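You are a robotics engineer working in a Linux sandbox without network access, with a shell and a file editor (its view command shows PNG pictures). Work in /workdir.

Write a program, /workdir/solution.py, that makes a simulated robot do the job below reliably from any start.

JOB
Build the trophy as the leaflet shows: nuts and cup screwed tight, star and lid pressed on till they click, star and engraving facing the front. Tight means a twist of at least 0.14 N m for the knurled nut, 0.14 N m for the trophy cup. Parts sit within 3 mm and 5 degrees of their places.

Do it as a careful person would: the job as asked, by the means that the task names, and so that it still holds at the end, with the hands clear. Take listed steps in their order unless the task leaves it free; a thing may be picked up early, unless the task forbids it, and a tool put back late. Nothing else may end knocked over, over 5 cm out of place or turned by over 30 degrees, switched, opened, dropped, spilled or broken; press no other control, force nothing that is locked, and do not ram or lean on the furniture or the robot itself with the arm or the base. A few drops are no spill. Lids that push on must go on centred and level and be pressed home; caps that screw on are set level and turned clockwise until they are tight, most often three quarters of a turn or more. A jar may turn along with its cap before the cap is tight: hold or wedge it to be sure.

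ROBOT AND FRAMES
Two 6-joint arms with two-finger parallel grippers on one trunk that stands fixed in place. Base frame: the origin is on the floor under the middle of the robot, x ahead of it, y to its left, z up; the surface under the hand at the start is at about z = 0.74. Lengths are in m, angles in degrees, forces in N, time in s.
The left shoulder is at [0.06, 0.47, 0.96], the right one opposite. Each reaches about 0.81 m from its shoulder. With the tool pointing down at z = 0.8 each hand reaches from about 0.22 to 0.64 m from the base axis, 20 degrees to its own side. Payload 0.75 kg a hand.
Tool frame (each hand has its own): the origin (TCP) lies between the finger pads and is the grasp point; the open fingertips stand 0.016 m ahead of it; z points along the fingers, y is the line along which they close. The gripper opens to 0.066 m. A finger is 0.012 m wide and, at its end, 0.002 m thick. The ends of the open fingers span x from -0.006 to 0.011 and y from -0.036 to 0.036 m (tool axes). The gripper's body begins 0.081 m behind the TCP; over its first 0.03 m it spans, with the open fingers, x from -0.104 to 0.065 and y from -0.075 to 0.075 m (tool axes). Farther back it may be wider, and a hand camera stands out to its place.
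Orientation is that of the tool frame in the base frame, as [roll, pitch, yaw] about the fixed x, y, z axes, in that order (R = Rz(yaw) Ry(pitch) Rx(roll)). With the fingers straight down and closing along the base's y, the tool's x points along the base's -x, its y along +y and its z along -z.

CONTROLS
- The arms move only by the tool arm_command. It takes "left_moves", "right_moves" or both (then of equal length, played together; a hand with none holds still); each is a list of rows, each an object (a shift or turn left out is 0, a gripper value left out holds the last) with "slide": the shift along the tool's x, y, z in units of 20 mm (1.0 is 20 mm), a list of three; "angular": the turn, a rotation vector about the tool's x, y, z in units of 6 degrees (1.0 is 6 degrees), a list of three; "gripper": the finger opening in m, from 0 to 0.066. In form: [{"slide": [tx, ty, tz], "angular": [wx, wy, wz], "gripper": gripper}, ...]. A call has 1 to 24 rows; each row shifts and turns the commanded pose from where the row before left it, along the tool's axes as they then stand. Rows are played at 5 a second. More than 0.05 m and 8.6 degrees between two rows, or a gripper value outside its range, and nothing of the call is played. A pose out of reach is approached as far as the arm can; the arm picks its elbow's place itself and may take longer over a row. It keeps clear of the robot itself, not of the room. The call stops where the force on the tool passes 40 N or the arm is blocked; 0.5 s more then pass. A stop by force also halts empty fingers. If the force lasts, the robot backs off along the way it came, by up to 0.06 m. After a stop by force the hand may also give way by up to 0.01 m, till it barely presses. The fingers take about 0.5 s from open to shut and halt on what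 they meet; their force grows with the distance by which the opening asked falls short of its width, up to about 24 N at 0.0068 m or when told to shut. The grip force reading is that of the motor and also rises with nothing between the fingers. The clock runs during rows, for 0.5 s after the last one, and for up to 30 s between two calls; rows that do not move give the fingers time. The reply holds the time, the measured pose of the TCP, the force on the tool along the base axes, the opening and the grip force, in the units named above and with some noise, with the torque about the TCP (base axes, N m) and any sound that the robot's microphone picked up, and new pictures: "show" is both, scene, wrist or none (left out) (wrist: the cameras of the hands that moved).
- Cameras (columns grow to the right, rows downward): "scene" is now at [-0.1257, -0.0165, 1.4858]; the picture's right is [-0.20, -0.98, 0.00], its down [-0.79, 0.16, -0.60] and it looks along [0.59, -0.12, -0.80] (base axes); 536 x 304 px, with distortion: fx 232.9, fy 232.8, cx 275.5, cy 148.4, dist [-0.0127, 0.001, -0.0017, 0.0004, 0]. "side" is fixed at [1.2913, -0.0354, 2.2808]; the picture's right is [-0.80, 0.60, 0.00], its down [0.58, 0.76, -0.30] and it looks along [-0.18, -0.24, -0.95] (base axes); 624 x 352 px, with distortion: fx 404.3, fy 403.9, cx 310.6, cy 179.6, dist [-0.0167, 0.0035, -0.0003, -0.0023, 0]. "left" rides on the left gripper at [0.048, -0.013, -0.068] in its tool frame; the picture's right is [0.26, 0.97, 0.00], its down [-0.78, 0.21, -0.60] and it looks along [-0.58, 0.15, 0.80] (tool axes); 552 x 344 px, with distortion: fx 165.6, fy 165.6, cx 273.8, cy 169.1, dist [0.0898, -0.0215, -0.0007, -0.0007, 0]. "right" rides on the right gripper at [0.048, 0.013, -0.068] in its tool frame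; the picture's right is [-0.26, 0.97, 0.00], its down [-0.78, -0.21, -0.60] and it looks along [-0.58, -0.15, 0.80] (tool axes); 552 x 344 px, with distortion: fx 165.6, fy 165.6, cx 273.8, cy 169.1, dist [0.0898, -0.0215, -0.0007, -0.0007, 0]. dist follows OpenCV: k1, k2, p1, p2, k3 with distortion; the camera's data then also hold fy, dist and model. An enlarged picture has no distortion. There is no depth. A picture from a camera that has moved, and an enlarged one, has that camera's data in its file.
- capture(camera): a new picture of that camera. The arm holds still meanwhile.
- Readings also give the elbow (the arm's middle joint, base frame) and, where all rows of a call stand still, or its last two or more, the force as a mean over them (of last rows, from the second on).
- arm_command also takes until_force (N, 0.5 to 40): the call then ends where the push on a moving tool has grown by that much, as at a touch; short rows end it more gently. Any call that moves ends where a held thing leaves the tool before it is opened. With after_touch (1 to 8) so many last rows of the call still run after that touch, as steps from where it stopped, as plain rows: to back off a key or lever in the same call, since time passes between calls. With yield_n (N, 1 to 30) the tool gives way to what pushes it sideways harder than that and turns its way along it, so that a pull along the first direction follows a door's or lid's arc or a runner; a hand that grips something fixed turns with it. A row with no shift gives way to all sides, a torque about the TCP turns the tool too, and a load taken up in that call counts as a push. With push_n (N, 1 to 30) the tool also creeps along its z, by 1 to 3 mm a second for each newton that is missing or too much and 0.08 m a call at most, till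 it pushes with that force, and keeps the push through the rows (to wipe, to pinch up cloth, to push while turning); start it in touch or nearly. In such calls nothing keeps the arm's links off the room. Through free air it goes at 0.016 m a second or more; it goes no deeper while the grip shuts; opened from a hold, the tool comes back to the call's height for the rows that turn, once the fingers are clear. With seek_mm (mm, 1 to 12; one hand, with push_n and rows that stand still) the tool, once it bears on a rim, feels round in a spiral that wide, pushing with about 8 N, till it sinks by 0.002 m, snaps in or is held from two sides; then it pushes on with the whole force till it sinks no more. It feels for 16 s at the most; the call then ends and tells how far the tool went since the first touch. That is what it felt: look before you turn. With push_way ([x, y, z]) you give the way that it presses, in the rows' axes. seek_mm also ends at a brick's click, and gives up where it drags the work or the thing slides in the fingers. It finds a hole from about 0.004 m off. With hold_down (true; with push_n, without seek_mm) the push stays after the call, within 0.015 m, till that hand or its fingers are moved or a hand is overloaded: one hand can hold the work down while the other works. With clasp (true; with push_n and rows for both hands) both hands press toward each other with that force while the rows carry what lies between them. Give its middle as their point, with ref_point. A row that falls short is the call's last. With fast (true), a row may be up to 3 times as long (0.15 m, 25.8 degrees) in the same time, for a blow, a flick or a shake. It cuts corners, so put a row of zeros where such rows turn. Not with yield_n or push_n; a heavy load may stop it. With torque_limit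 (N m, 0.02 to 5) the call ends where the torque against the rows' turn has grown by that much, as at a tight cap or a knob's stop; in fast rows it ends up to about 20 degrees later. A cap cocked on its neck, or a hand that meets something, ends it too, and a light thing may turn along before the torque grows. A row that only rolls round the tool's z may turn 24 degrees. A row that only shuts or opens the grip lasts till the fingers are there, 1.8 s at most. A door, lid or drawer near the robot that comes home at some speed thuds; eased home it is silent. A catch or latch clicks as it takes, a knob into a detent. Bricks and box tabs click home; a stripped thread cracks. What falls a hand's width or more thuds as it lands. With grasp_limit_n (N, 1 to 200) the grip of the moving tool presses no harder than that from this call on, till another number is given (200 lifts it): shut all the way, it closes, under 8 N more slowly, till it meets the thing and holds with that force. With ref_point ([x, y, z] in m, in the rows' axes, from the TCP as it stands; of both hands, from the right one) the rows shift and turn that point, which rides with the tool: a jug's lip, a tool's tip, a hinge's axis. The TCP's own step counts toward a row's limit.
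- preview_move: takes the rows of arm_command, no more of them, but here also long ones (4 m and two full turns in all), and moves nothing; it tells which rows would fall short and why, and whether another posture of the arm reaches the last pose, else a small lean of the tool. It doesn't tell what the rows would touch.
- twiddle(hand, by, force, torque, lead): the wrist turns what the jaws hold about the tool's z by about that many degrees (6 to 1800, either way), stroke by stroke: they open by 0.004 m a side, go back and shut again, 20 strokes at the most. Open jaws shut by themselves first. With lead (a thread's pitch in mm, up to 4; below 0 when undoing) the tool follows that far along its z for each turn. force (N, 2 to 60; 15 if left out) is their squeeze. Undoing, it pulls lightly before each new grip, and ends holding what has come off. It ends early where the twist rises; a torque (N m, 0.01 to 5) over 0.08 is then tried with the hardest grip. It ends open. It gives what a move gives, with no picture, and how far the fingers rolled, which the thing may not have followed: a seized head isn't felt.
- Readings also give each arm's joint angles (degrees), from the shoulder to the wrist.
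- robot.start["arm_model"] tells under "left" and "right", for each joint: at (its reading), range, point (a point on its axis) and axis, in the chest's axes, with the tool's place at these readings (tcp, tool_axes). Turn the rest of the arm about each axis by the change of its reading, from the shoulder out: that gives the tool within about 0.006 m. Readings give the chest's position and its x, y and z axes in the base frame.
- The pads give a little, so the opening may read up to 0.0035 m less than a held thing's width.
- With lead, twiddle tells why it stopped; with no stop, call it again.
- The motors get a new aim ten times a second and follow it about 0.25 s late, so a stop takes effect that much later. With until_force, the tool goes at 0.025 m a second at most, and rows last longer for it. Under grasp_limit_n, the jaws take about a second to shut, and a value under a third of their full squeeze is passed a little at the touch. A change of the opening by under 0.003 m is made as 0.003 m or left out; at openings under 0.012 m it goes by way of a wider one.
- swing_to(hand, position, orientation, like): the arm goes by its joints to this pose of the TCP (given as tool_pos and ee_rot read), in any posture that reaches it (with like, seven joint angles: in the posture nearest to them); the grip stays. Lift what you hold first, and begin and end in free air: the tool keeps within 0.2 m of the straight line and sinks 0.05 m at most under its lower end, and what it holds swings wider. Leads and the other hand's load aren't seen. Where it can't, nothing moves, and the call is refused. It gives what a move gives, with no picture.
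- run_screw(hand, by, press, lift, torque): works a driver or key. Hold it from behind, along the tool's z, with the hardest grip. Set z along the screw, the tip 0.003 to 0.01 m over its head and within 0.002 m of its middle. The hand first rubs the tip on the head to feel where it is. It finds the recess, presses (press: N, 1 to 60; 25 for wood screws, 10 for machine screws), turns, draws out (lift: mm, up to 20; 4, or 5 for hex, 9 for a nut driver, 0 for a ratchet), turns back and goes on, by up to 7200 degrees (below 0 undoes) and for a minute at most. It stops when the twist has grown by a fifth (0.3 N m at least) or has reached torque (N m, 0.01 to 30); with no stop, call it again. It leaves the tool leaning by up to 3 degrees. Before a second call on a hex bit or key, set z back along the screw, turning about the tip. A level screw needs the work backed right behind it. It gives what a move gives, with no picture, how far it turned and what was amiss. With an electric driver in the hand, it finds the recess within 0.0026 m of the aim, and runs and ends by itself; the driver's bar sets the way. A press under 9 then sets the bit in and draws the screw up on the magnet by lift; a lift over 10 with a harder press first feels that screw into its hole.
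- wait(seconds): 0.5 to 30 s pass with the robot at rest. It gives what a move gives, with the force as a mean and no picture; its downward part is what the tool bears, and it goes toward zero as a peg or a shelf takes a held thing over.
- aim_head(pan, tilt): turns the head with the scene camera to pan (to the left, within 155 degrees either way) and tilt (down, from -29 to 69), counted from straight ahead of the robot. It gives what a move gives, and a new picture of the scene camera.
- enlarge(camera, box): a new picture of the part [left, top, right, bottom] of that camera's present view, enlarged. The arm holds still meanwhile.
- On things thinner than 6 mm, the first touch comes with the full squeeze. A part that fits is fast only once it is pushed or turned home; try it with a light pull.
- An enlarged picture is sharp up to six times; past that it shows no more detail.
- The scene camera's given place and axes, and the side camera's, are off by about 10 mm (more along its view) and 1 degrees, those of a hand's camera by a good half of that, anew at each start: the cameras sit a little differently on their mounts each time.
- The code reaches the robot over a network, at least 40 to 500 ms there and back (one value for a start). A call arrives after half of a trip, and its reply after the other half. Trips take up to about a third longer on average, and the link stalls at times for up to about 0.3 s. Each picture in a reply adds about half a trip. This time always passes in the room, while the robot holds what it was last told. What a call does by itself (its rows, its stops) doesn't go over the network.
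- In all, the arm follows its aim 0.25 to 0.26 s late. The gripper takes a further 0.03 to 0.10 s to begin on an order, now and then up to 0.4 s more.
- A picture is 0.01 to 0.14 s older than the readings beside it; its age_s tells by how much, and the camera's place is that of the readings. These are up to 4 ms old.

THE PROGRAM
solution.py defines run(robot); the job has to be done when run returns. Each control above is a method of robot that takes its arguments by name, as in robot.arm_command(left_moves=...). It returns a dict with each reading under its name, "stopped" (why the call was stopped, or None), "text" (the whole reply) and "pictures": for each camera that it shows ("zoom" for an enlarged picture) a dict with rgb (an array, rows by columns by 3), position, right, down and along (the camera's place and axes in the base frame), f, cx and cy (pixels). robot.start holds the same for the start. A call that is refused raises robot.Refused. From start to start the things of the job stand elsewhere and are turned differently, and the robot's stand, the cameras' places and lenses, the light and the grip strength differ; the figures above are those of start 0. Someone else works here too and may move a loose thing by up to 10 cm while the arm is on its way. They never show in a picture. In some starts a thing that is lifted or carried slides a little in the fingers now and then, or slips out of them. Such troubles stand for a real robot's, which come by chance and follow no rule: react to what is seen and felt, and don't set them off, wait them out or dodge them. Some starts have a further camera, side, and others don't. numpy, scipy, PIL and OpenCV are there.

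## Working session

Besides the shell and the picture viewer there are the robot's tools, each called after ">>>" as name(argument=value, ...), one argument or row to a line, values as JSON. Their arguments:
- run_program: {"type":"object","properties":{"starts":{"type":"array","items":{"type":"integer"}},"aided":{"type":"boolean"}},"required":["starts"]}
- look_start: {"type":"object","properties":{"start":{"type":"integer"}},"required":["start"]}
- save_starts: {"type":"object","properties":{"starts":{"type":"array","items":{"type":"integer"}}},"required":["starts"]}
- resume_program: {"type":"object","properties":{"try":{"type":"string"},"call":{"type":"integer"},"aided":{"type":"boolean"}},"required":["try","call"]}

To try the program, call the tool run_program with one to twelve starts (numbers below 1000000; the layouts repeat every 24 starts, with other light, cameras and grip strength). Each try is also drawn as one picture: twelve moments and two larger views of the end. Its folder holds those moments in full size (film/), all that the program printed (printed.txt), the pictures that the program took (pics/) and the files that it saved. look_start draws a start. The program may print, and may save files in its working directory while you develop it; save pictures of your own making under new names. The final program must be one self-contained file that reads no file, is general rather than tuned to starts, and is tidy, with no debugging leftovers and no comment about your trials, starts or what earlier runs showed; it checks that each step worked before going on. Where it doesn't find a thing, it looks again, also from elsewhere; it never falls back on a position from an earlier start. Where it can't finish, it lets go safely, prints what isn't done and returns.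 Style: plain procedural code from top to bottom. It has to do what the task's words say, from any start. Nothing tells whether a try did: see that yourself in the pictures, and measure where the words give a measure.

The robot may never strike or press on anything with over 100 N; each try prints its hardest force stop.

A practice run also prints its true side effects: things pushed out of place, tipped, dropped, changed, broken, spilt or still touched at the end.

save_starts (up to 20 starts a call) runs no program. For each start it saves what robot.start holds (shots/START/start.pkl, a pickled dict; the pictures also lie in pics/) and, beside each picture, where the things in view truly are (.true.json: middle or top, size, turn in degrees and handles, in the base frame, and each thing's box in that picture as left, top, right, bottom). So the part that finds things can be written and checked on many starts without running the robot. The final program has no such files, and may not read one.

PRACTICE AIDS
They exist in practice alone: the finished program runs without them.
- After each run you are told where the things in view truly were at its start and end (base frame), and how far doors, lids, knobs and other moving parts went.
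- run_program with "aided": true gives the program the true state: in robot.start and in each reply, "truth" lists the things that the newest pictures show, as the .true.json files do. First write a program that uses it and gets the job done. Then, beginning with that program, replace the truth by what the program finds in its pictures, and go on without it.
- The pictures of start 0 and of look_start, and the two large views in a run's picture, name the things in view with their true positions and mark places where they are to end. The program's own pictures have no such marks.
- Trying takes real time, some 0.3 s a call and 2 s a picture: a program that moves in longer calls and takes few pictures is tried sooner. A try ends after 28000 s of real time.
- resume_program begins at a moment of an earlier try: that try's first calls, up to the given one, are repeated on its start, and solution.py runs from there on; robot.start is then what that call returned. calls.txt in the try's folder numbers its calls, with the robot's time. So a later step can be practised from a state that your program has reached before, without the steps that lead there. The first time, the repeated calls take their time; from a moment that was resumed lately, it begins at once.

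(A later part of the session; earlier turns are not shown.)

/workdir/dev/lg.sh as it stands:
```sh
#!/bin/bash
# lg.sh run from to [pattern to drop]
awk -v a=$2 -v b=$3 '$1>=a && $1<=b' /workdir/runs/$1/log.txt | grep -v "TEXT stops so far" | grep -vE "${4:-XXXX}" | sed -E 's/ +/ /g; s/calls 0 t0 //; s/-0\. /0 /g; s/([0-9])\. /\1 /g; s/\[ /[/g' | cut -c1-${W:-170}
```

```bash
cd /workdir && ls runs/039_start27/ | grep -E "0(58[0-9]|69[0-9]|70[0-9]|71[0-9]|72[0-9])" | tr '\n' ' '; ls runs/039_start27/pics | wc -l; ls runs/039_start27/pics | tail -5; W=170 dev/lg.sh 039_start27 691 730 "XXXX" | head -90
```

```text
look_0582.pkl look_0586.pkl look_0694.pkl look_0704.pkl look_0716.pkl o_0582_051.jpg o_0582_052.jpg o_0582_053.jpg o_0586_054.jpg o_0586_055.jpg o_0586_056.jpg o_0694_104.jpg o_0704_105.jpg o_0704_106.jpg o_0704_107.jpg o_0716_108.jpg o_0716_109.jpg o_0717_110.jpg o_0726_111.jpg 762
985_zoom.png
987_zoom.json
987_zoom.png
989_zoom.json
989_zoom.png
 691 1494 3154 fit base_from_head base sh0.85 n372 su0 moved [0.1 -0.2 0 0 0 -0.1] at [-143.9 2.4 -0.3] tilt 0.0 t0.0
 691 1494 3154 base_from_head calls 1 t1 base [-143.9 2.4] yaw 1.7 (known [-144 2.6] 1.8) TRUE []
 691 1494 3155 survey calls 9 t16 
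 691 1494 3155 carry_out calls 61 t148 -> False
 691 1494 3156 plan_move calls 0 t1 == cup right 6.5 h54 az3 ln60 UP q[39,55,70,-87,31,-74] -> az72 ln59 UP q[41,47,49,51,37,119] 
 693 1510 3166 travel calls 2 t10 right True left [-1.1 1.4 -0.1 0.1 0 0.2] drift [-0.5 -0.3 1.5]
 694 1510 3167 reg sh0.92 n99 su1 corr [-0.1 0.4 -0.1 0 -0.1 0 ] sd [0.1 0.1 0.15] tries 100 t0.0
 694 1510 3168 fit locate cup sh0.92 n186 su0 moved [-0.1 -0.1 0.3 0.1 -0.1 0.2] at [-9.9 -200 0.3] tilt 0.2 t0.0
 694 1510 3168 fit locate cup sh0.93 n187 su0 moved [0.1 0 0 0 0 0 ] at [-9.9 -200.1 0 ] tilt 0.0 t0.0
 694 1510 3168 has_room -> True
 694 1510 3168 approach calls 3 t12 -> True
 695 1513 3170 glide calls 1 t3 left [0.1 -0.9 0.2 -0.1 -0.2 0.1]
 695 1513 3170 settle True left [0.1 -0.9 0.3 -0.1 -0.2 0.1]
 696 1515 3172 glide calls 1 t2 left [0.8 0.1 0 0 -0.1 -0.1]
 696 1515 3172 settle True left [0.8 0.1 0 0 -0.1 -0.1]
 697 1517 3176 set_grip calls 1 t4 0.0 -> 52.8
 697 1517 3176 take_hold calls 3 t9 -> True
 698 1519 3181 glide calls 1 t4 left [0.2 -0.7 -3.9 -0.3 0.2 -0.1]
 698 1519 3181 pick calls 7 t25 -> True
 699 1519 3182 fit base_from_head base sh0.85 n372 su0 moved [0.2 -0.2 0 0 0 -0.1] at [-143.8 2.4 -0.3] tilt 0.0 t0.0
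 699 1519 3182 base_from_head calls 1 t1 base [-143.8 2.4] yaw 1.7 (known [-144 2.6] 1.8) TRUE []
 702 1534 3203 travel calls 3 t21 right True left [0.1 1.1 4.1 0.3 -0.4 0.3] drift [-0.5 -0.2 1.7]
 704 1534 3207 reg sh0.90 n510 su1 corr [-0.4 0.1 -0.2 0.1 0 -0.1] sd [0.15 0.22 0.19] tries 100 t0.1
 704 1534 3207 fit measure_held cup sh0.93 n149 su1 moved [0 -0.7 -0.5 -0.4 -0.3 0 ] at [-129.3 3.9 206.6] tilt 0.7 t0.0
 704 1534 3207 fit measure_held cup sh0.93 n149 su0 moved [0 -0.7 -0.5 -0.4 -0.3 0.1] at [-129.3 3.9 206.6] tilt 0.7 t0.1
 704 1534 3207 fit measure_held cup sh0.92 n149 su1 moved [-0.2 -0.6 -0.5 -0.3 0 0 ] at [-129.6 4 206.6] tilt 0.4 t0.0
 704 1534 3207 fit aim_at deck sh0.95 n118 su2 moved [0.1 1 0.2 0.1 0 0 ] at [-130 3.8 112.3] tilt 0.2 t0.0
 704 1534 3207 has_room -> True
 704 1534 3207 with_room lean [0 0 0.]
 705 1537 3210 steer calls 1 t3 at [-0.6 -0.9 -5.3 -0.9 0.9 0.5] w [-20.3 -17.2 -2.4 0.19 -0.09 -0.21]
 706 1539 3213 steer calls 1 t4 at [0.4 0.8 -0.6 -0.3 0.4 0.1] w [23.7 18.6 -1 -0.18 0.13 0.24]
 706 1539 3213 settle calls 2 t7 True left [0.4 0.8 -0.6 -0.3 0.4 0.1]
 707 1540 3215 steer calls 1 t2 at [-0.1 0.2 1.6 -0.6 0.5 0.1] w [3.3 4.1 3.5 -0.07 -0.06 -0.04]
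 708 1542 3218 steer calls 1 t3 at [-1 -1.3 -1.3 -0.9 0.7 0.4] w [3.2 1 5.6 -0.15 -0.01 0 ]
 708 1542 3218 enter calls 4 t12 True at [-1 -1.3 5.5 -0.9 0.7 0.4]
 708 1542 3218 thread_on calls 9 t36 -> True
 709 1543 3223 steer calls 1 t5 at [-0.5 -1 -0.1 -0.8 0.7 0.1] w [-5.9 -6.9 7 0.32 -0.24 -0.11]
 709 1543 3223 bear_down calls 1 t5 F3 at [-0.5 -1 5.4 -0.8 0.7 0.1] w [-5.9 -6.9 7 0.32 -0.24 -0.11]
 710 1544 3228 steer calls 1 t5 at [-0.6 -0.8 0 -0.8 0.6 0.1] w [10.2 5.3 12.8 -0.19 0.1 0.21]
 710 1544 3228 bear_down calls 1 t5 F4 at [-0.6 -0.8 5.4 -0.8 0.6 0.1] w [10.2 5.3 12.8 -0.19 0.1 0.21]
 711 1548 3241 TEXT stopped in row 12 (right hand): the held thing left the tool; the commanded pose is now the measured one
 711 1548 3241 STOPPED stopped in row 12 (right hand): the held thing left the tool; the commanded pose is now the measured one
 712 1549 3246 twist False 50 moved [-18.2 10.9 6.3 -16 -32.8 1.4] width 11.0 w [3.5 3 -3.2 0.04 0.23 0.11]
 714 1552 3254 set_grip calls 1 t4 66.0 -> 66.1
 715 1554 3257 glide calls 1 t3 left [-0.7 -0.1 2.4 0.3 0.1 0 ]
 716 1554 3258 reg sh0.55 n250 su0 corr [-0.1 0.1 0.2 0 0 0 ] sd [0.24 0.27 0.23] tries 100 t0.1
 716 1554 3258 fit <genexpr> cup sh0.46 n196 su4 moved [1.3 0.3 -3 -0.8 0.2 0 ] at [-128.7 3.6 200.1] tilt 0.9 t0.0
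 716 1554 3258 fit <genexpr> cup sh0.34 n193 su3 moved [1.7 -0.9 1.5 -0.5 0.4 0 ] at [-128.3 2.5 181.8] tilt 0.6 t0.0
 717 1554 3260 fit <genexpr> cup sh0.41 n175 su1 moved [-0.1 0.6 -2 0.1 0 0 ] at [-129.9 4.3 201.1] tilt 0.1 t0.0
 717 1554 3260 fit <genexpr> cup sh0.51 n194 su10 moved [1.6 -1.4 6.9 0.1 0.4 0 ] at [-128.5 2.5 187.2] tilt 0.5 t0.0
 717 1554 3260 height_on_place calls 1 t1 cup None at [0 0 22.8 0 0 0 ] TRUE []
 717 1554 3260 judge calls 2 t3 cup felt False done False
 719 1563 3267 travel calls 2 t7 right True left [-0.2 -1.3 2.1 0 0.3 -0.2] drift [-0.9 -0.1 1.6]
 726 1563 3275 fit base_from_head base sh0.40 n366 su11 moved [3.6 1.9 0 0 0 -1.4] at [-140.3 4.4 -0.2] tilt 0.0 t0.0
 727 1563 3276 fit base_from_head base sh0.87 n353 su3 moved [6 2.6 -0.1 0 0 -5 ] at [-137.9 5.2 -0.3] tilt 0.0 t0.2
 727 1563 3276 base_from_head calls 2 t3 base [-137.9 5.2] yaw -3.2 (known [-144 2.6] 1.8) TRUE []
 727 1563 3277 survey calls 10 t17 cup
 727 1563 3277 carry_out calls 36 t121 -> False
```

```bash
cd /workdir && cat src/f_arm.py src/g_motion.py
```

```text
# ---------------------------------------------------------------- the arm's geometry
# Joints are counted so that both arms are alike: swing, shoulder, elbow, forearm roll, wrist, tool roll.

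def arm_geometry(start, hand):
    model = start['arm_model'][hand]
    points = np.array(model['point'])
    signs = np.array([-1, 1, 1, -1, 1, -1]) if hand == 'left' else np.ones(6)
    upper = points[3] - points[1]
    return {'hand': hand, 'shoulder': points[1] + np.array(start['chest position']), 'signs': signs,
            'upper': np.linalg.norm(upper), 'fore': np.linalg.norm(points[5] - points[3]),
            'tool': np.linalg.norm(np.array(model['tcp']) - points[5]),
            'crook': np.arcsin(upper[:2] @ unit(points[5, :2] - points[1, :2]) / np.linalg.norm(upper))
            - model['at'][1] * DEG}


def forward(arm, q):
    """The tool's pose at these joint angles, and a point on each joint's axis with the axis."""
    swung = spin(2, q[0])
    elbow = arm['shoulder'] + swung @ spin(1, q[1] + arm['crook']) @ UP * arm['upper']
    forearm = swung @ spin(1, q[1] + q[2]) @ spin(2, q[3])
    wrist = elbow + forearm[:, 2] * arm['fore']
    R = forearm @ spin(1, q[4]) @ spin(2, q[5])
    points = np.array([arm['shoulder'], arm['shoulder'], elbow, wrist, wrist, wrist])
    axes = np.array([UP, swung[:, 1], swung[:, 1], forearm[:, 2], forearm[:, 1], R[:, 2]])
    return pose(wrist + R[:, 2] * arm['tool'], R), points, axes


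def solve_joints(arm, tools):
    """Joint angles for tool poses, elbow up; the arm is stretched out toward a pose that it can't reach."""
    R = tools[..., :3, :3]
    wrist = tools[..., :3, 3] - R[..., :, 2] * arm['tool'] - arm['shoulder']
    swing, out = np.arctan2(wrist[..., 1], wrist[..., 0]), np.hypot(wrist[..., 0], wrist[..., 1])
    a, b, c = arm['upper'], arm['fore'], np.linalg.norm(wrist, axis=-1)
    bend = np.arccos(np.clip((c * c - a * a - b * b) / (2 * a * b), -1, 1))
    upper = np.arctan2(out, wrist[..., 2]) - np.arctan2(b * np.sin(bend), a + b * np.cos(bend))
    rest = np.swapaxes(spin(2, swing) @ spin(1, upper + bend), -1, -2) @ R
    return np.stack([swing, upper - arm['crook'], bend + arm['crook'], np.arctan2(rest[..., 1, 2], rest[..., 0, 2]),
                     np.arccos(rest[..., 2, 2].clip(-1, 1)), np.arctan2(rest[..., 2, 1], -rest[..., 2, 0])], -1)


def read_tool(reading, hand):
    angles = np.array(reading[hand + '_ee_rot'], float)
    return pose(reading[hand + '_tool_pos'], Rotation.from_euler('xyz', angles, degrees=True).as_matrix())


def new_arm(start, hand):
    """An arm with its readings, its aim, its friction, and the errors of its readings as far as they are known."""
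    arm, tool, camera = arm_geometry(start, hand), read_tool(start, hand), make_view(start['pictures'][hand])
    q = solve_joints(arm, tool)
    arm.update(q=q, aim=q, width=start[hand + '_grip_width'], held=None, parked=False, stop='', failures=[],
               command=tool, trim=np.zeros((2, 6)), drift=np.zeros(3),
               lens={key: camera[key] for key in ('f', 'centre', 'size')},
               given_mount=inverse(tool) @ camera['T'], mount=inverse(tool) @ camera['T'],
               offsets=np.zeros(6), tip=np.eye(4), stand=pose([-0.68, 0, TABLE_Z - TABLE_HEIGHT]),
               doubt=np.diag(np.r_[np.array([0.6, 0.8, 1, 2, 2, 2.5, 0.3, 0.3, 1.0, 0.6, 0.6, 0.6]) * DEG,
                                   np.array([10, 10, 3, 1.5, 1.5, 1.5]) * MM] ** 2))
    return arm


def tool_at(arm, q):
    """Where the tool truly is when the joints read q."""
    return arm['stand'] @ forward(arm, q + arm['offsets'])[0] @ arm['tip']


def tool_now(arm):
    return tool_at(arm, arm['q'])


def joints_for(arm, tools):
    return solve_joints(arm, inverse(arm['stand']) @ tools @ inverse(arm['tip'])) - arm['offsets']


def joint_slopes(arm, q, point):
    """How the point, which rides with the tool, shifts and turns with each joint."""
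    _, points, axes = forward(arm, q + arm['offsets'])
    axes = axes @ arm['stand'][:3, :3].T
    return np.vstack([np.cross(axes, point - apply(arm['stand'], points)).T, axes.T])


def error_slopes(arm):
    """How the tool moves with the errors: joint offsets, turns of the stand and of the tip, shifts of both."""
    tool, none = tool_now(arm), np.zeros((3, 3))
    lever = np.cross(np.eye(3), tool[:3, 3] - apply(arm['stand'], arm['shoulder'])).T
    return np.hstack([joint_slopes(arm, arm['q'], tool[:3, 3]),
                      np.block([[lever, none, np.eye(3), tool[:3, :3]], [np.eye(3), tool[:3, :3], none, none]])])


def learn_errors(arm, tool, covariance):
    """Takes in a measured pose of the tool, whose covariance includes what was known before (a Kalman step)."""
    slopes = error_slopes(arm)
    expected = slopes @ arm['doubt'] @ slopes.T
    gain = arm['doubt'] @ slopes.T @ np.linalg.inv(expected)
    news = np.linalg.inv(covariance) - np.linalg.inv(expected)
    news = np.linalg.solve(np.eye(6) + news @ spread(0.3 * MM, 0.08 * DEG), news)
    arm['doubt'] = arm['doubt'] + gain @ (np.linalg.inv(np.linalg.inv(expected) + news) - expected) @ gain.T
    for _ in range(3):
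        step = gain @ difference(tool, tool_now(arm))
        arm['offsets'] = arm['offsets'] + step[:6]
        arm['stand'] = nudged(arm['stand'], np.r_[step[12:15], step[6:9]], apply(arm['stand'], arm['shoulder']))
        arm['tip'] = arm['tip'] @ pose(step[15:], turn(step[9:12]))


# ---------------------------------------------------------------- moving
# Each joint trails its aim: it sags under the arm's weight, and friction holds it back whichever way it goes.
# The aims run ahead by that much. Moves that touch nothing trim the estimate, and tell the drift: by how much the
# commanded position has to lie beside the one that the aims stand for.

SAG = np.array([0.30, 0.18, 0.12, 0.70, 0.45, 2.0]) * DEG
GIVE = np.array([0.29, 0.29, 0.19, 0.80, 0.45, 2.0]) * DEG
FRICTION = np.array([0.12, 0.42, 0.35, 0.12, 0.22, 0.10]) * DEG
TRIM_SPREAD = np.array([0.15, 0.50, 0.30, 0.50, 0.40, 0.60]) * DEG
LEAST_STEP = np.array([0.03, 0.05, 0.06, 0.10, 0.08, 0.15]) * DEG


def lags(arm, q):
    """The aim less the angle for each joint, as it moves backward (first row) and forward (second row)."""
    tool, points, axes = forward(arm, q)
    middles = np.array([points[1:3].mean(0), points[2:4].mean(0), points[3] + 0.075 * tool[:3, 2]])
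    weights = np.array([7.8, 7.4, 8.3]) * (np.arange(6)[:, None] <= [1, 2, 5])
    load = np.einsum('jm,jmk,jk->j', weights, np.cross(UP, middles - points[:, None]), axes)
    band = FRICTION + np.eye(6)[1] * 0.09 * DEG * abs(load[1])
    return np.array([-band, band]) - SAG * load + arm['trim']


def joint_steps(arm, corners, pace, swing=7 * DEG):
    """Joint angles along a line through the corners, so close that the tool moves by the pace at the most."""
    path = []
    for a, b in zip(corners, corners[1:]):
        tools = [forward(arm, a + (b - a) * share)[0] for share in np.linspace(0, 1, 9)]
        moves = np.array([difference(after, before) for before, after in zip(tools, tools[1:])])
        count = 8 * max(np.linalg.norm(moves[:, :3], axis=1).max() / pace,
                        np.linalg.norm(moves[:, 3:], axis=1).max() / swing, np.abs(b - a).max() / (16 * swing))
        path += [a + (b - a) * share for share in np.linspace(0, 1, int(count) + 2)[1:]]
    return path


def listen(job, reply):
    """Notes whether a push fit was last heard to click home or to pop loose."""
    for sound in re.findall('snap|click|pop', str(reply.get('heard'))):
        job['latched'] = sound != 'pop'
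    return reply


def take_reading(job, arm, reply):
    hand = arm['hand']
    arm['q'], arm['width'] = solve_joints(arm, read_tool(reply, hand)), reply[hand + '_grip_width']
    arm['wrench'] = np.r_[reply[hand + '_ft_force'], reply[hand + '_ft_torque']]
    listen(job, reply)


def reset_aim(job, arm):
    """Gives the motors a known aim, at which the arm stays where it is."""
    arm['aim'] = arm['q'] + lags(arm, arm['q']).mean(0)
    tool, like = shifted(forward(arm, arm['aim'])[0], arm['drift']), np.insert(arm['aim'] * arm['signs'], 2, 0) / DEG
    angles = Rotation.from_matrix(tool[:3, :3]).as_euler('xyz', degrees=True)
    try:
        take_reading(job, arm, job['robot'].swing_to(hand=arm['hand'], position=tool[:3, 3].tolist(),
                                                     orientation=angles.tolist(), like=like.tolist()))
        arm['command'] = tool
    except job['robot'].Refused:
        arm['aim'], arm['command'] = arm['q'], forward(arm, arm['q'])[0]


def rows_to(arm, aims, speed=1.0):
    """The rows that take the joints' aims through these; a speed over 1 needs a fast call."""
    aims = joint_steps(arm, [arm['aim']] + aims, 0.045 * speed, 8.3 * DEG * speed)
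    tools = [arm['command']] + [shifted(forward(arm, aim)[0], arm['drift']) for aim in aims]
    steps = [inverse(before) @ after for before, after in zip(tools, tools[1:])]
    arm['aim'], arm['command'], arm['parked'] = aims[-1], tools[-1], False
    return [{'slide': (step[:3, 3] / 0.02).tolist(), 'angular': (rotvec(step[:3, :3]) / (6 * DEG)).tolist()}
            for step in steps]


def play(job, arm, rows, **options):
    """Sends the rows; tells whether they were played to their end."""
    for first in range(0, len(rows), 24):
        try:
            reply = job['robot'].arm_command(**{arm['hand'] + '_moves': rows[first:first + 24]}, **options)
            take_reading(job, arm, reply)
            arm['stop'] = reply['stopped'] or ('out of reach' if 'out of reach' in reply['text'] else '')
        except job['robot'].Refused as refusal:
            arm['stop'] = 'refused: %s' % refusal
        if arm['stop']:
            reset_aim(job, arm)
            return False
    return True


def set_grip(job, arm, opening):
    play(job, arm, [{'gripper': float(opening)}])
    return arm['width']


def aims_along(arm, start, path, push=np.zeros(6)):
    """The aims with which the joints go through the path and push with these torques; their last angles and ways."""
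    wanted, ways, aim, aims = start, np.zeros(6), arm['aim'], []
    for q, torques in zip(path, np.broadcast_to(push, (len(path), 6))):
        moving = np.abs(q - wanted) > LEAST_STEP
        wanted, ways = np.where(moving, q, wanted), np.where(moving, np.sign(q - wanted), ways)
        back, ahead = lags(arm, wanted)
        inset = np.minimum((ahead - back) / 2, 0.4 * DEG)
        leads = np.where(ways == 0, np.sign(torques), ways)
        aim = np.select([leads < 0, leads > 0], [wanted + back, wanted + ahead],
                        np.clip(aim, wanted + back + inset, wanted + ahead - inset))
        aims.append(aim + GIVE * torques)
    return aims, wanted, ways


def learn_lags(arm, wanted, ways):
    shares = np.array([np.select([ways == way, ways == -way], [0.6, 0.3]) for way in (-1, 1)])
    trim = arm['trim'] + shares * (wanted - arm['q'])
    slopes = np.linalg.pinv(joint_slopes(arm, arm['q'], tool_now(arm)[:3, 3]))[:, :3]
    weighed = slopes.T / TRIM_SPREAD ** 2
    step = np.linalg.solve(weighed @ slopes + np.eye(3) / MM ** 2, weighed @ trim.mean(0)) / 2
    step = (arm['drift'] + step.clip(-1.5 * MM, 1.5 * MM)).clip(-6 * MM, 6 * MM) - arm['drift']
    arm['drift'], arm['aim'] = arm['drift'] + step, arm['aim'] - slopes @ step
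    arm['trim'] = (trim - slopes @ step).clip(-0.7 * DEG, 0.7 * DEG)


def follow(job, arm, path, opening=None, free=True, push=np.zeros(6), **options):
    """Takes the joints through the path, setting the opening as it begins; free says that nothing is touched."""
    aims, wanted, ways = aims_along(arm, arm['q'], path, push)
    rows = rows_to(arm, aims)
    if opening is not None:
        rows[0]['gripper'] = float(opening)
    played = play(job, arm, rows, **options)
    if played and free:
        learn_lags(arm, wanted, ways)
    return played


def eased(start, path):
    """The path with its last step slowed down and a moment of rest after it."""
    last = ([start] + path)[-2]
    return path[:-1] + [last + (path[-1] - last) * share for share in (0.65, 0.9, 1, 1)]


def glide(job, arm, tool, pace=8 * MM, free=True, opening=None, force=np.zeros(3)):
    """Moves the tool along a straight line, ready to pull with this force."""
    start = tool_now(arm)
    count = int(np.linalg.norm(difference(tool, start) * np.r_[1, 1, 1, 0.15, 0.15, 0.15]) / pace) + 1
    path = [joints_for(arm, between(start, tool, share)) for share in np.linspace(0, 1, count + 1)[1:]]
    push = joint_slopes(arm, arm['q'], apply(start, PAD))[:3].T @ force
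    return follow(job, arm, eased(arm['q'], path), opening, free, push)


def miss_at(arm, tool, spot):
    """What is still missing to the tool's pose, as a shift of the spot (given in the tool's frame) and a turn."""
    return difference(tool @ pose(spot), tool_now(arm) @ pose(spot))


def steer(job, arm, tool, spot, tolerances, free=True, push=np.zeros(6)):
    """One short step toward the pose. Shoulder and elbow, which stick, are left at rest if the others can do it."""
    slopes = joint_slopes(arm, arm['q'], apply(tool_now(arm), spot))
    scaled, miss, options = slopes / tolerances[:, None], miss_at(arm, tool, spot) / tolerances, []
    for shoulder, elbow in product((0, 1), (0, 1)):
        used = scaled * [1, shoulder, elbow, 1, 1, 1]
        step = np.linalg.solve(used.T @ used + np.eye(6) / (6 * DEG) ** 2, used.T @ miss)
        options.append((np.sum((used @ step - miss) ** 2) + 0.6 * shoulder + elbow, step))
    q = arm['q'] + min(options, key=lambda option: option[0])[1]
    return follow(job, arm, [q, q], None, free, slopes.T @ push)


def tolerance(level, height, angle):
    return np.array([level * MM, level * MM, height * MM, angle * DEG, angle * DEG, angle * DEG])


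def settle(job, arm, tool, spot, tolerances, tries=6, free=True):
    """Steers the tool to the pose by its readings; tells whether the spot and the turn came within the tolerances."""
    for _ in range(tries):
        if np.all(np.abs(miss_at(arm, tool, spot)) < tolerances):
            return True
        if np.abs(miss_at(arm, tool, spot)[:3]).max() > 0.03 or not steer(job, arm, tool, spot, tolerances, free):
            return False
    return np.all(np.abs(miss_at(arm, tool, spot)) < tolerances)
```

```bash
cd /workdir && cat src/h_plan.py
```

```text
# ---------------------------------------------------------------- planning
# The pads take a part at one of its holds: (point on the part, width there, how awkward it is), in millimetres.

PAD = np.array([3.5, 0, 11]) * MM
HOLDS = {'foot': [((0, 0, 7.3), 46, 0)], 'riser': [((0, 0, 7.3), 36, 0)], 'collar': [((0, 0, 7.3), 38, 0)],
         'nut': [((0, 0, 9), 24.2, 0)], 'short column': [((0, 0, 18), 25.6, 0)],
         'tall column': [((0, 0, 35), 33.2, 0), ((0, 0, 55), 33.2, 0.2)], 'cup': [((0, 0, 54), 54, 0)],
         'lid': [((0, 0, 28.5), 15.8, 0)], 'star': [((0, 0, 10.3), 25, 0)],
         'deck': [((0, 0, 38), 5, 0), ((0, 0, 58), 5, 0.3)], 'base': [((14, 0, 38.3), 5, 0)],
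         'plate': [((0, y, 23), 4, abs(y) / 60) for y in (-30, -15, 0, 15, 30)]}
HEADINGS = {'star': range(18, 180, 36), 'deck': range(0, 180, 7), 'plate': (90, 270),
            'base': range(-90, 91, 6), 'foot': (0, 5), 'riser': (0, 5), 'collar': (0, 5)}
# The flats of the star's foot give it its true heading. A grip on the foot's corners is good enough to stand it up
# for a better one, and a skew grip to move it as it lies: (point, width, how awkward, skew, how rough).
ROUGH_HOLDS = {'star': [((0, 0, 8.5), 25.6, 0, 0, 1)] + [
    ((x, 0, 6.5), width, 0.5 + skew / 45, way * skew, 2) for way in (1, -1)
    for x, width, skew in ((0, 27, 15), (0, 27, 30), (-10, 23, 45), (-11, 21, 60), (-11, 18, 75), (-11, 16, 90))]}
BACK = 0.045
LIFT = 0.030
RELAY_COST = 3.0
HARD = 4.5
HIGHEST_GAZE = 0.18
BASE_SHIFTS = np.array([(0, 0), (-35, 0), (-55, 0), (-25, 40), (-25, -40), (0, 50), (0, -50)]) * MM
SPOTS = (list(product(np.arange(-0.235, -0.05, 0.045), np.arange(-0.385, 0.39, 0.035), [0]))
         + list(product((-0.315, -0.35), np.arange(-0.21, 0.22, 0.06), [TABLE_Z])))
STROKES = (4, 7, 11, 14)
# For what is screwed on: the opening, the turn per row and the push of a quick stroke; the height over the seat from
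# which the strokes are firm, their opening, the twist beyond the joints' friction that ends them, and the turn after.
SCREWS = {'nut': {'light': 20.7 * MM, 'pace': 21 * DEG, 'push': 0.0,
                  'near': 0.45 * MM, 'firm': 0.0, 'limit': 0.07, 'after': 18 * DEG},
          'cup': {'light': 49.5 * MM, 'pace': 7.5 * DEG, 'push': 2.0,
                  'near': 1.3 * MM, 'firm': 49.5 * MM, 'limit': 0.15, 'after': 7 * DEG}}
JOINT_RANGE = np.array([[-170, 170], [-95, 67], [26, 160], [-150, 150], [14, 122], [-172, 172]]) * DEG


def distance_field(solid, step):
    low, high = solid['corners'].min(0) - 0.03, solid['corners'].max(0) + 0.03
    grid = np.stack(np.meshgrid(*[np.arange(a, b, step) for a, b in zip(low, high)], indexing='ij'), -1)
    gaps = [np.min([(layer @ p['planes'][:, :3].T + p['planes'][:, 3]).max(-1) for p in solid['pieces']], axis=0)
            for layer in grid]
    return {'low': low - step / 2, 'step': step, 'gaps': np.array(gaps, np.float32)}


def clearances(solid, poses, points):
    """For each pose of the solid its distance from the nearest of the points, up to 30 mm."""
    if 'field' not in solid:
        solid['field'] = distance_field(solid, (solid['radius'] + 0.03) / 60)
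    field, gaps = solid['field'], np.full(len(poses), 0.03)
    for first in range(0, len(poses), 100):
        some = poses[first:first + 100]
        middles = some[:, :3, :3] @ solid['middle'] + some[:, :3, 3]
        which, near = np.nonzero(cdist(middles, points) < solid['radius'] + 0.03)
        local = np.einsum('ni,nij->nj', points[near] - some[which, :3, 3], some[which, :3, :3])
        cells = ((local - field['low']) / field['step']).astype(int).clip(0, np.array(field['gaps'].shape) - 1)
        np.minimum.at(gaps, first + which, field['gaps'][tuple(cells.T)].astype(float))
    return gaps


def heights(solid, poses):
    """For each pose of the solid the height of its lowest corner over the mat or the table."""
    corners = poses[:, :3, :3] @ solid['corners'].T + poses[:, :3, 3:]
    on_mat = np.all(np.abs(corners[:, :2]) < MAT_HALF[:, None] + MM, axis=1)
    return (corners[:, 2] - np.where(on_mat, 0, TABLE_Z)).min(1)


def moved(poses, shifts):
    poses = poses.copy()
    poses[..., :3, 3] += shifts
    return poses


def forearms(arm, q):
    q, poses = q + arm['offsets'], np.tile(np.eye(4), (len(q), 1, 1))
    poses[:, :3, :3] = spin(2, q[:, 0]) @ spin(1, q[:, 1] + q[:, 2])
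    upper = (spin(2, q[:, 0]) @ spin(1, q[:, 1] + arm['crook']))[:, :, 2]
    return arm['stand'] @ moved(poses, arm['shoulder'] + upper * arm['upper'] + poses[:, :3, 2] * arm['fore'])


def trunk_gaps(arm, tools):
    """For each pose the room between the hand and the robot's own deck and shoulder mounts."""
    tools = inverse(arm['stand']) @ tools
    x, y, z = np.moveaxis(tools[:, :3, :3] @ HAND_BODY[arm['hand']]['skin'].T + tools[:, :3, 3:], 1, 0)
    from_deck = np.maximum(x - 0.185, z - 0.860)
    from_mounts = np.maximum(np.hypot(x - 0.06, np.abs(y) - 0.47) - 0.12, z - 0.93)
    return np.minimum(from_deck, from_mounts).min(1)


def hand_gaps(arm, tools, q, openings, points, slack=0.0):
    """The room that hand and forearm have to spare in each pose; the fingertips may come close to the ground."""
    body = HAND_BODY[arm['hand']]
    fingers = {side: moved(tools, side * tools[:, :3, 1] * openings[:, None] / 2) for side in FINGERS}
    gaps = np.minimum(heights(body, tools) - 4 * MM, 3 * trunk_gaps(arm, tools)) + slack
    gaps[np.minimum(*[heights(FINGERS[side], fingers[side]) for side in FINGERS]) < 0.2 * MM - slack] = -MM
    for solid, poses, margin in [(FINGERS[side], fingers[side], 1.5 * MM) for side in FINGERS] + [
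            (body, tools, 4 * MM), (FOREARM, forearms(arm, q), 8 * MM)]:
        if len(points):
            gaps[gaps > 0] = np.minimum(gaps[gaps > 0], clearances(solid, poses[gaps > 0], points) - margin + slack)
    return gaps


def joint_room(q):
    return np.minimum(q - JOINT_RANGE[:, 0], JOINT_RANGE[:, 1] - q).min(-1)


def pose_costs(arm, tools, openings, points):
    """How awkward each pose is, by its nearness to the joints' limits and to things; infinite where it can't be taken.

    The hand's camera must not look up so far that it loses sight of the mat."""
    q, costs = joints_for(arm, tools), np.full(len(tools), np.inf)
    room, gaze = joint_room(q), tools[:, 2, :3] @ arm['mount'][:3, 2] - HIGHEST_GAZE
    live = (room > -1.5 * DEG) & (gaze < 0)
    gaps = hand_gaps(arm, tools[live], q[live], openings[live], points, 0.7 * MM)
    prices = 2 * np.exp(-room[live] / (9 * DEG)) + 2.3 * np.exp(-np.abs(gaps) / (5 * MM)) + np.exp(gaze[live] / 0.1)
    costs[live] = np.where(gaps > 0, prices, np.inf)
    return costs


def symmetries(name):
    angles = range(0, 360, 10 if name in ROUND else 360 if name in ('plate', 'base') else 180)
    alike = [pose(R=spin(2, angle * DEG)) for angle in angles]
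    if name in REVERSIBLE:
        alike += [pose(2 * SOLIDS[name]['middle'], spin(0, np.pi)) @ T for T in alike]
    return np.array(alike)


def grips_of(name):
    """The kinds of grip on a part, as poses of the tool in the part's frame, with their widths, costs and roughness."""
    holds = [hold + (0, 0, heading) for hold in HOLDS[name] for heading in HEADINGS.get(name, [0])]
    holds, kinds = holds + [hold + (0,) for hold in ROUGH_HOLDS.get(name, [])], []
    for (point, width, cost, skew, rough, heading), lean, over in product(holds, np.arange(0, 136, 4), (0, 1)):
        R = (spin(0, skew * DEG) @ spin(2, heading * DEG) @ spin(1, -lean * DEG) @ np.diag([-1, 1, -1])
             @ spin(2, over * np.pi))
        kinds.append((pose(np.array(point) * MM - R @ PAD, R), width * MM, cost + lean / 100 + 0.7 * over, rough))
    grips = dict(zip(('tools', 'widths', 'costs', 'rough'), (np.array(column) for column in zip(*kinds))))
    clear = np.ones(len(kinds), bool)
    for side, finger in FINGERS.items():
        fingers = moved(grips['tools'], side * grips['tools'][:, :3, 1] * grips['widths'][:, None] / 2)
        clear &= clearances(finger, fingers, SOLIDS[name]['skin']) > -1.2 * MM
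    return {key: column[clear] for key, column in grips.items()}


def wider(width):
    return np.minimum(width + 12 * MM, OPEN)


def backed(tools, distance=BACK):
    """The poses drawn back from a grip: upward, and also along the fingers where these lean far."""
    fingers = tools[..., :3, 2]
    share = np.clip(4 * np.linalg.norm(fingers[..., :2], axis=-1, keepdims=True) - 2.3, 0, 1)
    return moved(tools, distance * unit(UP - share * fingers))


def grip_costs(arm, name, grips, T, rise, points):
    """Costs, by kind of grip and symmetry, of coming to the part at pose T and of raising or lowering it there.

    A pose like one in which the arm has failed costs more."""
    alike = symmetries(name)
    tools = (T @ alike[None] @ grips['tools'][:, None]).reshape(-1, 4, 4)
    widths = np.repeat(grips['widths'], len(alike))
    costs = np.repeat(np.where((grips['rough'] > 1) & (T[2, 2] > 0.7), np.inf, 0), len(alike))
    with_part = np.vstack([points, apply(T, SOLIDS[name]['skin'])]) if len(points) else points
    lifts = np.linspace(rise, 0, int(rise / 0.035) + 2)[:-1] if len(points) else [rise]
    backs = (0, BACK, BACK / 3, 2 * BACK / 3) if len(points) else (0, BACK)
    for back, lift in [(back, 0) for back in backs] + [(0, lift) for lift in lifts]:
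        live = np.isfinite(costs)
        at = moved(backed(tools[live], back), lift * UP)
        costs[live] = np.maximum(costs[live], pose_costs(arm, at, widths[live], points) if lift
                                 else pose_costs(arm, at, wider(widths[live]), with_part))
    for failed in arm['failures']:
        costs += 1.5 * np.exp(-np.sum(((tools - failed)[:, :3, 2:] / [0.35, 0.025]) ** 2, axis=(1, 2)))
    return costs.reshape(-1, len(alike))


def goal_pose(goal):
    """Where the part is to end: upright, on its support as that was last seen."""
    return upright(goal['support']['T'] @ goal['offset'])


def goal_costs(arm, grips, goal, points):
    costs = grip_costs(arm, goal['name'], grips, goal_pose(goal), goal['entry'] + 12 * MM, points)
    costs[grips['rough'] > 0] = np.inf
    if goal['finish'] == 'screw':
        costs[:, :36] = np.max([np.roll(costs[:, :36], step, axis=1) for step in range(6)], axis=0)
        costs[:, 36:] = np.inf
    return costs


def skins(job, without=None):
    return np.vstack([np.zeros((0, 3))] + [apply(T, solid['skin']) for solid, T in bodies_of(job, without)])


def obstacles(job, without=None):
    """Points on all that stands on the table, and along the mat's rim."""
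    return np.vstack([MAT_ROWS[MAT_ROWS[:, 6] == 0, :3] - 2.5 * MM * UP, skins(job, without)])


def has_room(job, arm, tool, opening, without=None):
    """Whether the hand can take the pose, if only just."""
    q, points = joints_for(arm, tool), obstacles(job, without)
    return joint_room(q) > -4 * DEG and hand_gaps(arm, tool[None], q[None], np.array([opening]), points, 2 * MM)[0] > 0


def relay_poses(part, points):
    """Poses on free spots of mat and table in which the part can be set down, each with a cost for its crowding."""
    name, solid = part['name'], SOLIDS[part['name']]
    rests = [np.eye(3)] if name in ROUND else [spin(2, yaw * DEG) for yaw in range(0, 180, 30)]
    if abs(part['T'][2, 2]) < 0.7:
        rests += [spin(2, yaw * DEG) @ spin(1, tilt * DEG) for tilt, _ in USUAL_RESTS.get(name, []) if tilt
                  for yaw in range(0, 180 if name in REVERSIBLE else 360, 30)]
    standing, poses = points[:, :2], []
    for (x, y, level), R in product(SPOTS, rests * (name != 'plate')):
        T = pose([x, y, 0] - R @ solid['middle'], R)
        T = shifted(T, (level - apply(T, solid['corners'])[:, 2].min()) * UP)
        outline = apply(T, solid['corners'][::3])[:, :2]
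        gap = cdist(outline, standing[np.abs(standing - [x, y]).max(1) < solid['radius'] + 0.08]).min(initial=0.08)
        beyond = outline[:, 0] + MAT_HALF[0]
        if gap > 0.018 and (beyond.max() < -0.012 if level else beyond.min() > 2 * MM):
            poses.append((T, 3 * np.exp(-gap / 0.025)))
    return poses


def best_relay(job, part, grips, takes, ends, points, spots):
    """The set-down with which the easiest way to the ends, by one or two set-downs, begins: (cost, pose, costs).

    All spots are rated as if they were free, and only the most promising ones are then checked for room."""
    def costs_at(spot, among):
        return np.array([grip_costs(arm, part['name'], grips, spot[0], LIFT, among) for arm in job['arms']]) + spot[1]

    checked, best = {}, (np.inf, None, None)
    table = np.array([costs_at(spot, points[:0]).min(2) for spot in spots])
    while len(checked) < min(len(spots), 60 if best[1] is None else 14):
        last = (table + ends).min((1, 2))
        onward = (table + last[:, None, None]).min(0) + grips['costs'] + RELAY_COST
        totals = (table + takes).min((1, 2)) + RELAY_COST + np.minimum(last, (table + onward).min((1, 2)))
        best = min([(totals[k], spots[k][0], checked[k]) for k in checked if np.isfinite(totals[k])],
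                   key=lambda option: option[0], default=(np.inf, None, None))
        totals[list(checked)] = np.inf
        if totals.min() >= best[0]:
            break
        checked[totals.argmin()] = costs_at(spots[totals.argmin()], points)
        table[totals.argmin()] = checked[totals.argmin()].min(2)
    return best


def take_costs(job, part, grips, points):
    """Costs of taking the part, by hand, kind of grip and symmetry."""
    return np.array([grip_costs(arm, part['name'], grips, part['T'], LIFT, points) for arm in job['arms']])


def chosen_move(job, grips, cost, part, takes, goal, T, ends):
    """The hand and the grip for the move, and the way round that the part goes; None if there is no such move."""
    if not np.isfinite(cost):
        return None
    alike = symmetries(part['name'])
    hand, kind = np.unravel_index((takes.min(2) + ends.min(2) + grips['costs']).argmin(), takes.shape[:2])
    part['T'] = part['T'] @ alike[takes[hand, kind].argmin()]
    return {'arm': job['arms'][hand], 'part': part, 'grip': grips['tools'][kind], 'width': grips['widths'][kind],
            'opening': wider(grips['widths'][kind]), 'rough': grips['rough'][kind] > 1,
            'goal': goal, 'rest': T, 'turn': alike[ends[hand, kind].argmin()], 'cost': cost}


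def plan_move(job, parts, goals):
    """The first move on the easiest way to bring the parts to the goals; None if there is no way.

    Of twin parts, the first one's move is chosen together with what it leaves for the second."""
    grips, options, tables = grips_of(parts[0]['name']), [], []
    for part in parts:
        points = obstacles(job, part)
        takes = take_costs(job, part, grips, points)
        ends = [np.array([goal_costs(arm, grips, goal, points) for arm in job['arms']]) for goal in goals]
        tables.append((part, points, takes, np.min(ends, axis=(0, 3)) + grips['costs']))
        options += [((takes.min(2) + end.min(2) + grips['costs']).min(), part, takes, goal, goal_pose(goal), end)
                    for goal, end in zip(goals, ends)]
    for part, points, takes, ends in tables:
        if min(option[0] for option in options) > RELAY_COST + 4:
            spots = relay_poses(part, skins(job, part))
            cost, T, end = best_relay(job, part, grips, takes.min(2) + grips['costs'], ends, points, spots)
            options.append((cost, part, takes, None, T, end))
    twins = [min([other[0] for other in options if other[1] is not part and other[3] is not goal] + [RELAY_COST + 9])
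             for _, part, _, goal, _, _ in options]
    return chosen_move(job, grips, *options[np.add([option[0] for option in options], twins).argmin()])


def plan_aside(job, part):
    """A move that sets the part down on a free spot, away from its place and the trophy; None if there is no way."""
    grips, solid, points = grips_of(part['name']), SOLIDS[part['name']], obstacles(job)
    takes = take_costs(job, part, grips, obstacles(job, part))
    spots = [(T, crowding) for T, crowding in relay_poses(part, skins(job))
             if abs(apply(T, solid['middle'])[1] - job['home'][1, 3]) > 0.105 + solid['radius']]
    cost, T, end = best_relay(job, part, grips, takes.min(2) + grips['costs'], grips['costs'], points, spots)
    return chosen_move(job, grips, cost, part, takes, None, T, end)


def foreseen(job, name):
    """The job as it will stand when the parts of this name have their turn."""
    parts = {id(part): dict(part) for part in job['parts']}
    for goal in job['goals'][:[goal['name'] for goal in job['goals']].index(name)]:
        if not goal['done']:
            part = next(part for part in parts.values() if part['name'] == goal['name'] and part['state'] != 'placed')
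            part.update(T=goal_pose(dict(goal, support=parts[id(goal['support'])])), state='placed')
    return dict(job, parts=list(parts.values()))


def hardship(job, part, gone=(), shift=(0, 0)):
    """The cost of the easiest grip on the part, as things stand or with some of them gone and the base shifted."""
    others = [dict(other, T=shifted(other['T'], np.r_[shift, 0])) if other is job['base'] else other
              for other in job['parts'] if all(other['T'] is not one['T'] for one in [part, *gone])]
    grips = grips_of(part['name'])
    return (take_costs(job, part, grips, obstacles(dict(job, parts=others))).min(2) + grips['costs']).min()


def neighbours(job, part):
    """The loose parts near this one that could be set aside, the nearest first."""
    others = [(np.linalg.norm((other['T'] - part['T'])[:2, 3]), k) for k, other in enumerate(job['parts'])
              if other['state'] == 'loose' and other is not part and other['name'] not in SUPPORTS]
    return [job['parts'][k] for gap, k in sorted(others) if gap < 0.2]


def run_over(job, shift):
    """The loose parts that the base would touch if it were shifted so."""
    poses = np.array([shifted(job['base']['T'], share * np.r_[shift, 0]) for share in (0.33, 0.67, 1)])
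    return [part for part in job['parts'] if part['state'] == 'loose' and np.any(shift)
            and clearances(SOLIDS['base'], poses, apply(part['T'], SOLIDS[part['name']]['skin'])).min() < 7 * MM]


def plan_clearing(job, part):
    """How to get at a part that will be hard to take at its turn: which parts to set aside first, and how far to shift
    the base while the part itself is set aside. None if there is no need or no way."""
    best = (hardship(foreseen(job, part['name']), part), None)
    near, bare = neighbours(job, part)[:3], not any(goal['move'] for goal in job['goals'])
    for shift, gone in product(BASE_SHIFTS[:None if bare else 1], [[]] + [[other] for other in near] + [near]):
        gone = gone + [other for other in run_over(job, shift) if all(other is not one for one in gone)]
        toil = 0.5 + 0.7 * len(gone) + 1.5 * np.any(shift) + 20 * abs(shift[1])
        if best[0] > max(HARD, toil + 2) and all(other is not part and other['name'] not in SUPPORTS for other in gone):
            best = min(best, (toil + hardship(job, part, gone, shift), (gone, shift)), key=lambda option: option[0])
    return best[1]


def plan_drag(job, T):
    """The hand and the grip with which the base can be dragged by its peg to pose T; None if there is none."""
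    base, grips, points = job['base'], grips_of('base'), obstacles(job, job['base'])
    takes, ends = (np.array([grip_costs(arm, 'base', grips, at, 0, points) for arm in job['arms']])
                   for at in (base['T'], T))
    return chosen_move(job, grips, (takes + ends).min(), base, takes, None, T, ends)


def axis_of(part):
    return pose(part['T'][:3, 3])


def plan_stroke(job, part):
    """The hand and the grip with which the upright part can be turned farthest clockwise; None if there is none."""
    name, points, options = part['name'], obstacles(job, part), []
    grips, alike = grips_of(name), symmetries(name)[:36]
    for arm in job['arms']:
        costs = grip_costs(arm, name, grips, axis_of(part), 0, points)[:, :36]
        q = joints_for(arm, axis_of(part) @ alike[None] @ grips['tools'][:, None])
        costs[np.abs(q - np.roll(q, 1, axis=1)).max(2) > 35 * DEG] = np.inf
        for steps in STROKES:
            worst = np.max([np.roll(costs, step, axis=1) for step in range(steps + 1)], axis=0)
            totals = worst + grips['costs'][:, None] + 30 / steps + 0.5 * arm['parked']
            kind, first = np.unravel_index(totals.argmin(), totals.shape)
            options.append({'cost': totals.min(), 'arm': arm, 'grip': alike[first] @ grips['tools'][kind],
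                            'width': grips['widths'][kind], 'angle': steps * 10 * DEG})
    best = min(options, key=lambda option: option['cost'])
    return dict(best, **SCREWS[name]) if np.isfinite(best['cost']) else None


def path_gaps(arm, path, opening, points):
    tools = np.array([tool_at(arm, q) for q in path])
    gaps = hand_gaps(arm, tools, np.array(path), np.full(len(path), opening), points)
    lowest = np.minimum(*[heights(solid, tools @ T) for solid, T in fingers_at(np.eye(4), opening)])
    if arm['held']:
        solid, poses = SOLIDS[arm['held']['name']], tools @ arm['held']['in hand']
        gaps = np.minimum(gaps, np.minimum(heights(solid, poses), clearances(solid, poses, points)))
    return np.minimum(gaps, lowest), tools[:, :3, 3]


def route(job, arm, end, opening):
    """Corners of a way of the joints to the end that keeps clear of things, raised and drawn in as needed."""
    start, points, ways = arm['q'], obstacles(job), []
    for first, second, tuck in product((0, 5, 11, 20, 32), (0, 5, 11, 20, 32), (0, 20, 45)):
        vias = [q + np.array([0, -up - tuck, 1.5 * tuck, 0, 0, 0]) * DEG for q, up in ((start, first), (end, second))]
        corners = [start] + [q for q, up in zip(vias, (first, second)) if up + tuck] + [end]
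        if all(q[1] > JOINT_RANGE[1, 0] and q[2] < JOINT_RANGE[2, 1] for q in vias):
            ways.append((np.linalg.norm(np.diff(corners, axis=0) * [1, 1, 0.6, 0.3, 0.3, 0.2], axis=1).sum(), corners))
    best = (-np.inf, None)
    for _, corners in sorted(ways, key=lambda way: way[0]):
        gaps, places = path_gaps(arm, [start] + joint_steps(arm, corners, 0.012, 4 * DEG), opening, points)
        gone = np.r_[0, np.cumsum(np.linalg.norm(np.diff(places, axis=0), axis=1))]
        wanted = np.minimum(np.minimum(gaps[0] + 0.15 * gone, gaps[-1] + 0.15 * (gone[-1] - gone)) - 2.5 * MM, 0.020)
        shortfalls = np.minimum(gaps - wanted, 0) / np.maximum(wanted, 3 * MM)
        if shortfalls.min() == 0:
            return corners
        merit = shortfalls.min() + 0.1 * shortfalls.sum()
        if merit > best[0] + 0.03 and gaps.min() >= min(gaps[0], gaps[-1], 3 * MM) - MM:
            best = (merit, corners)
    return best[1]
```

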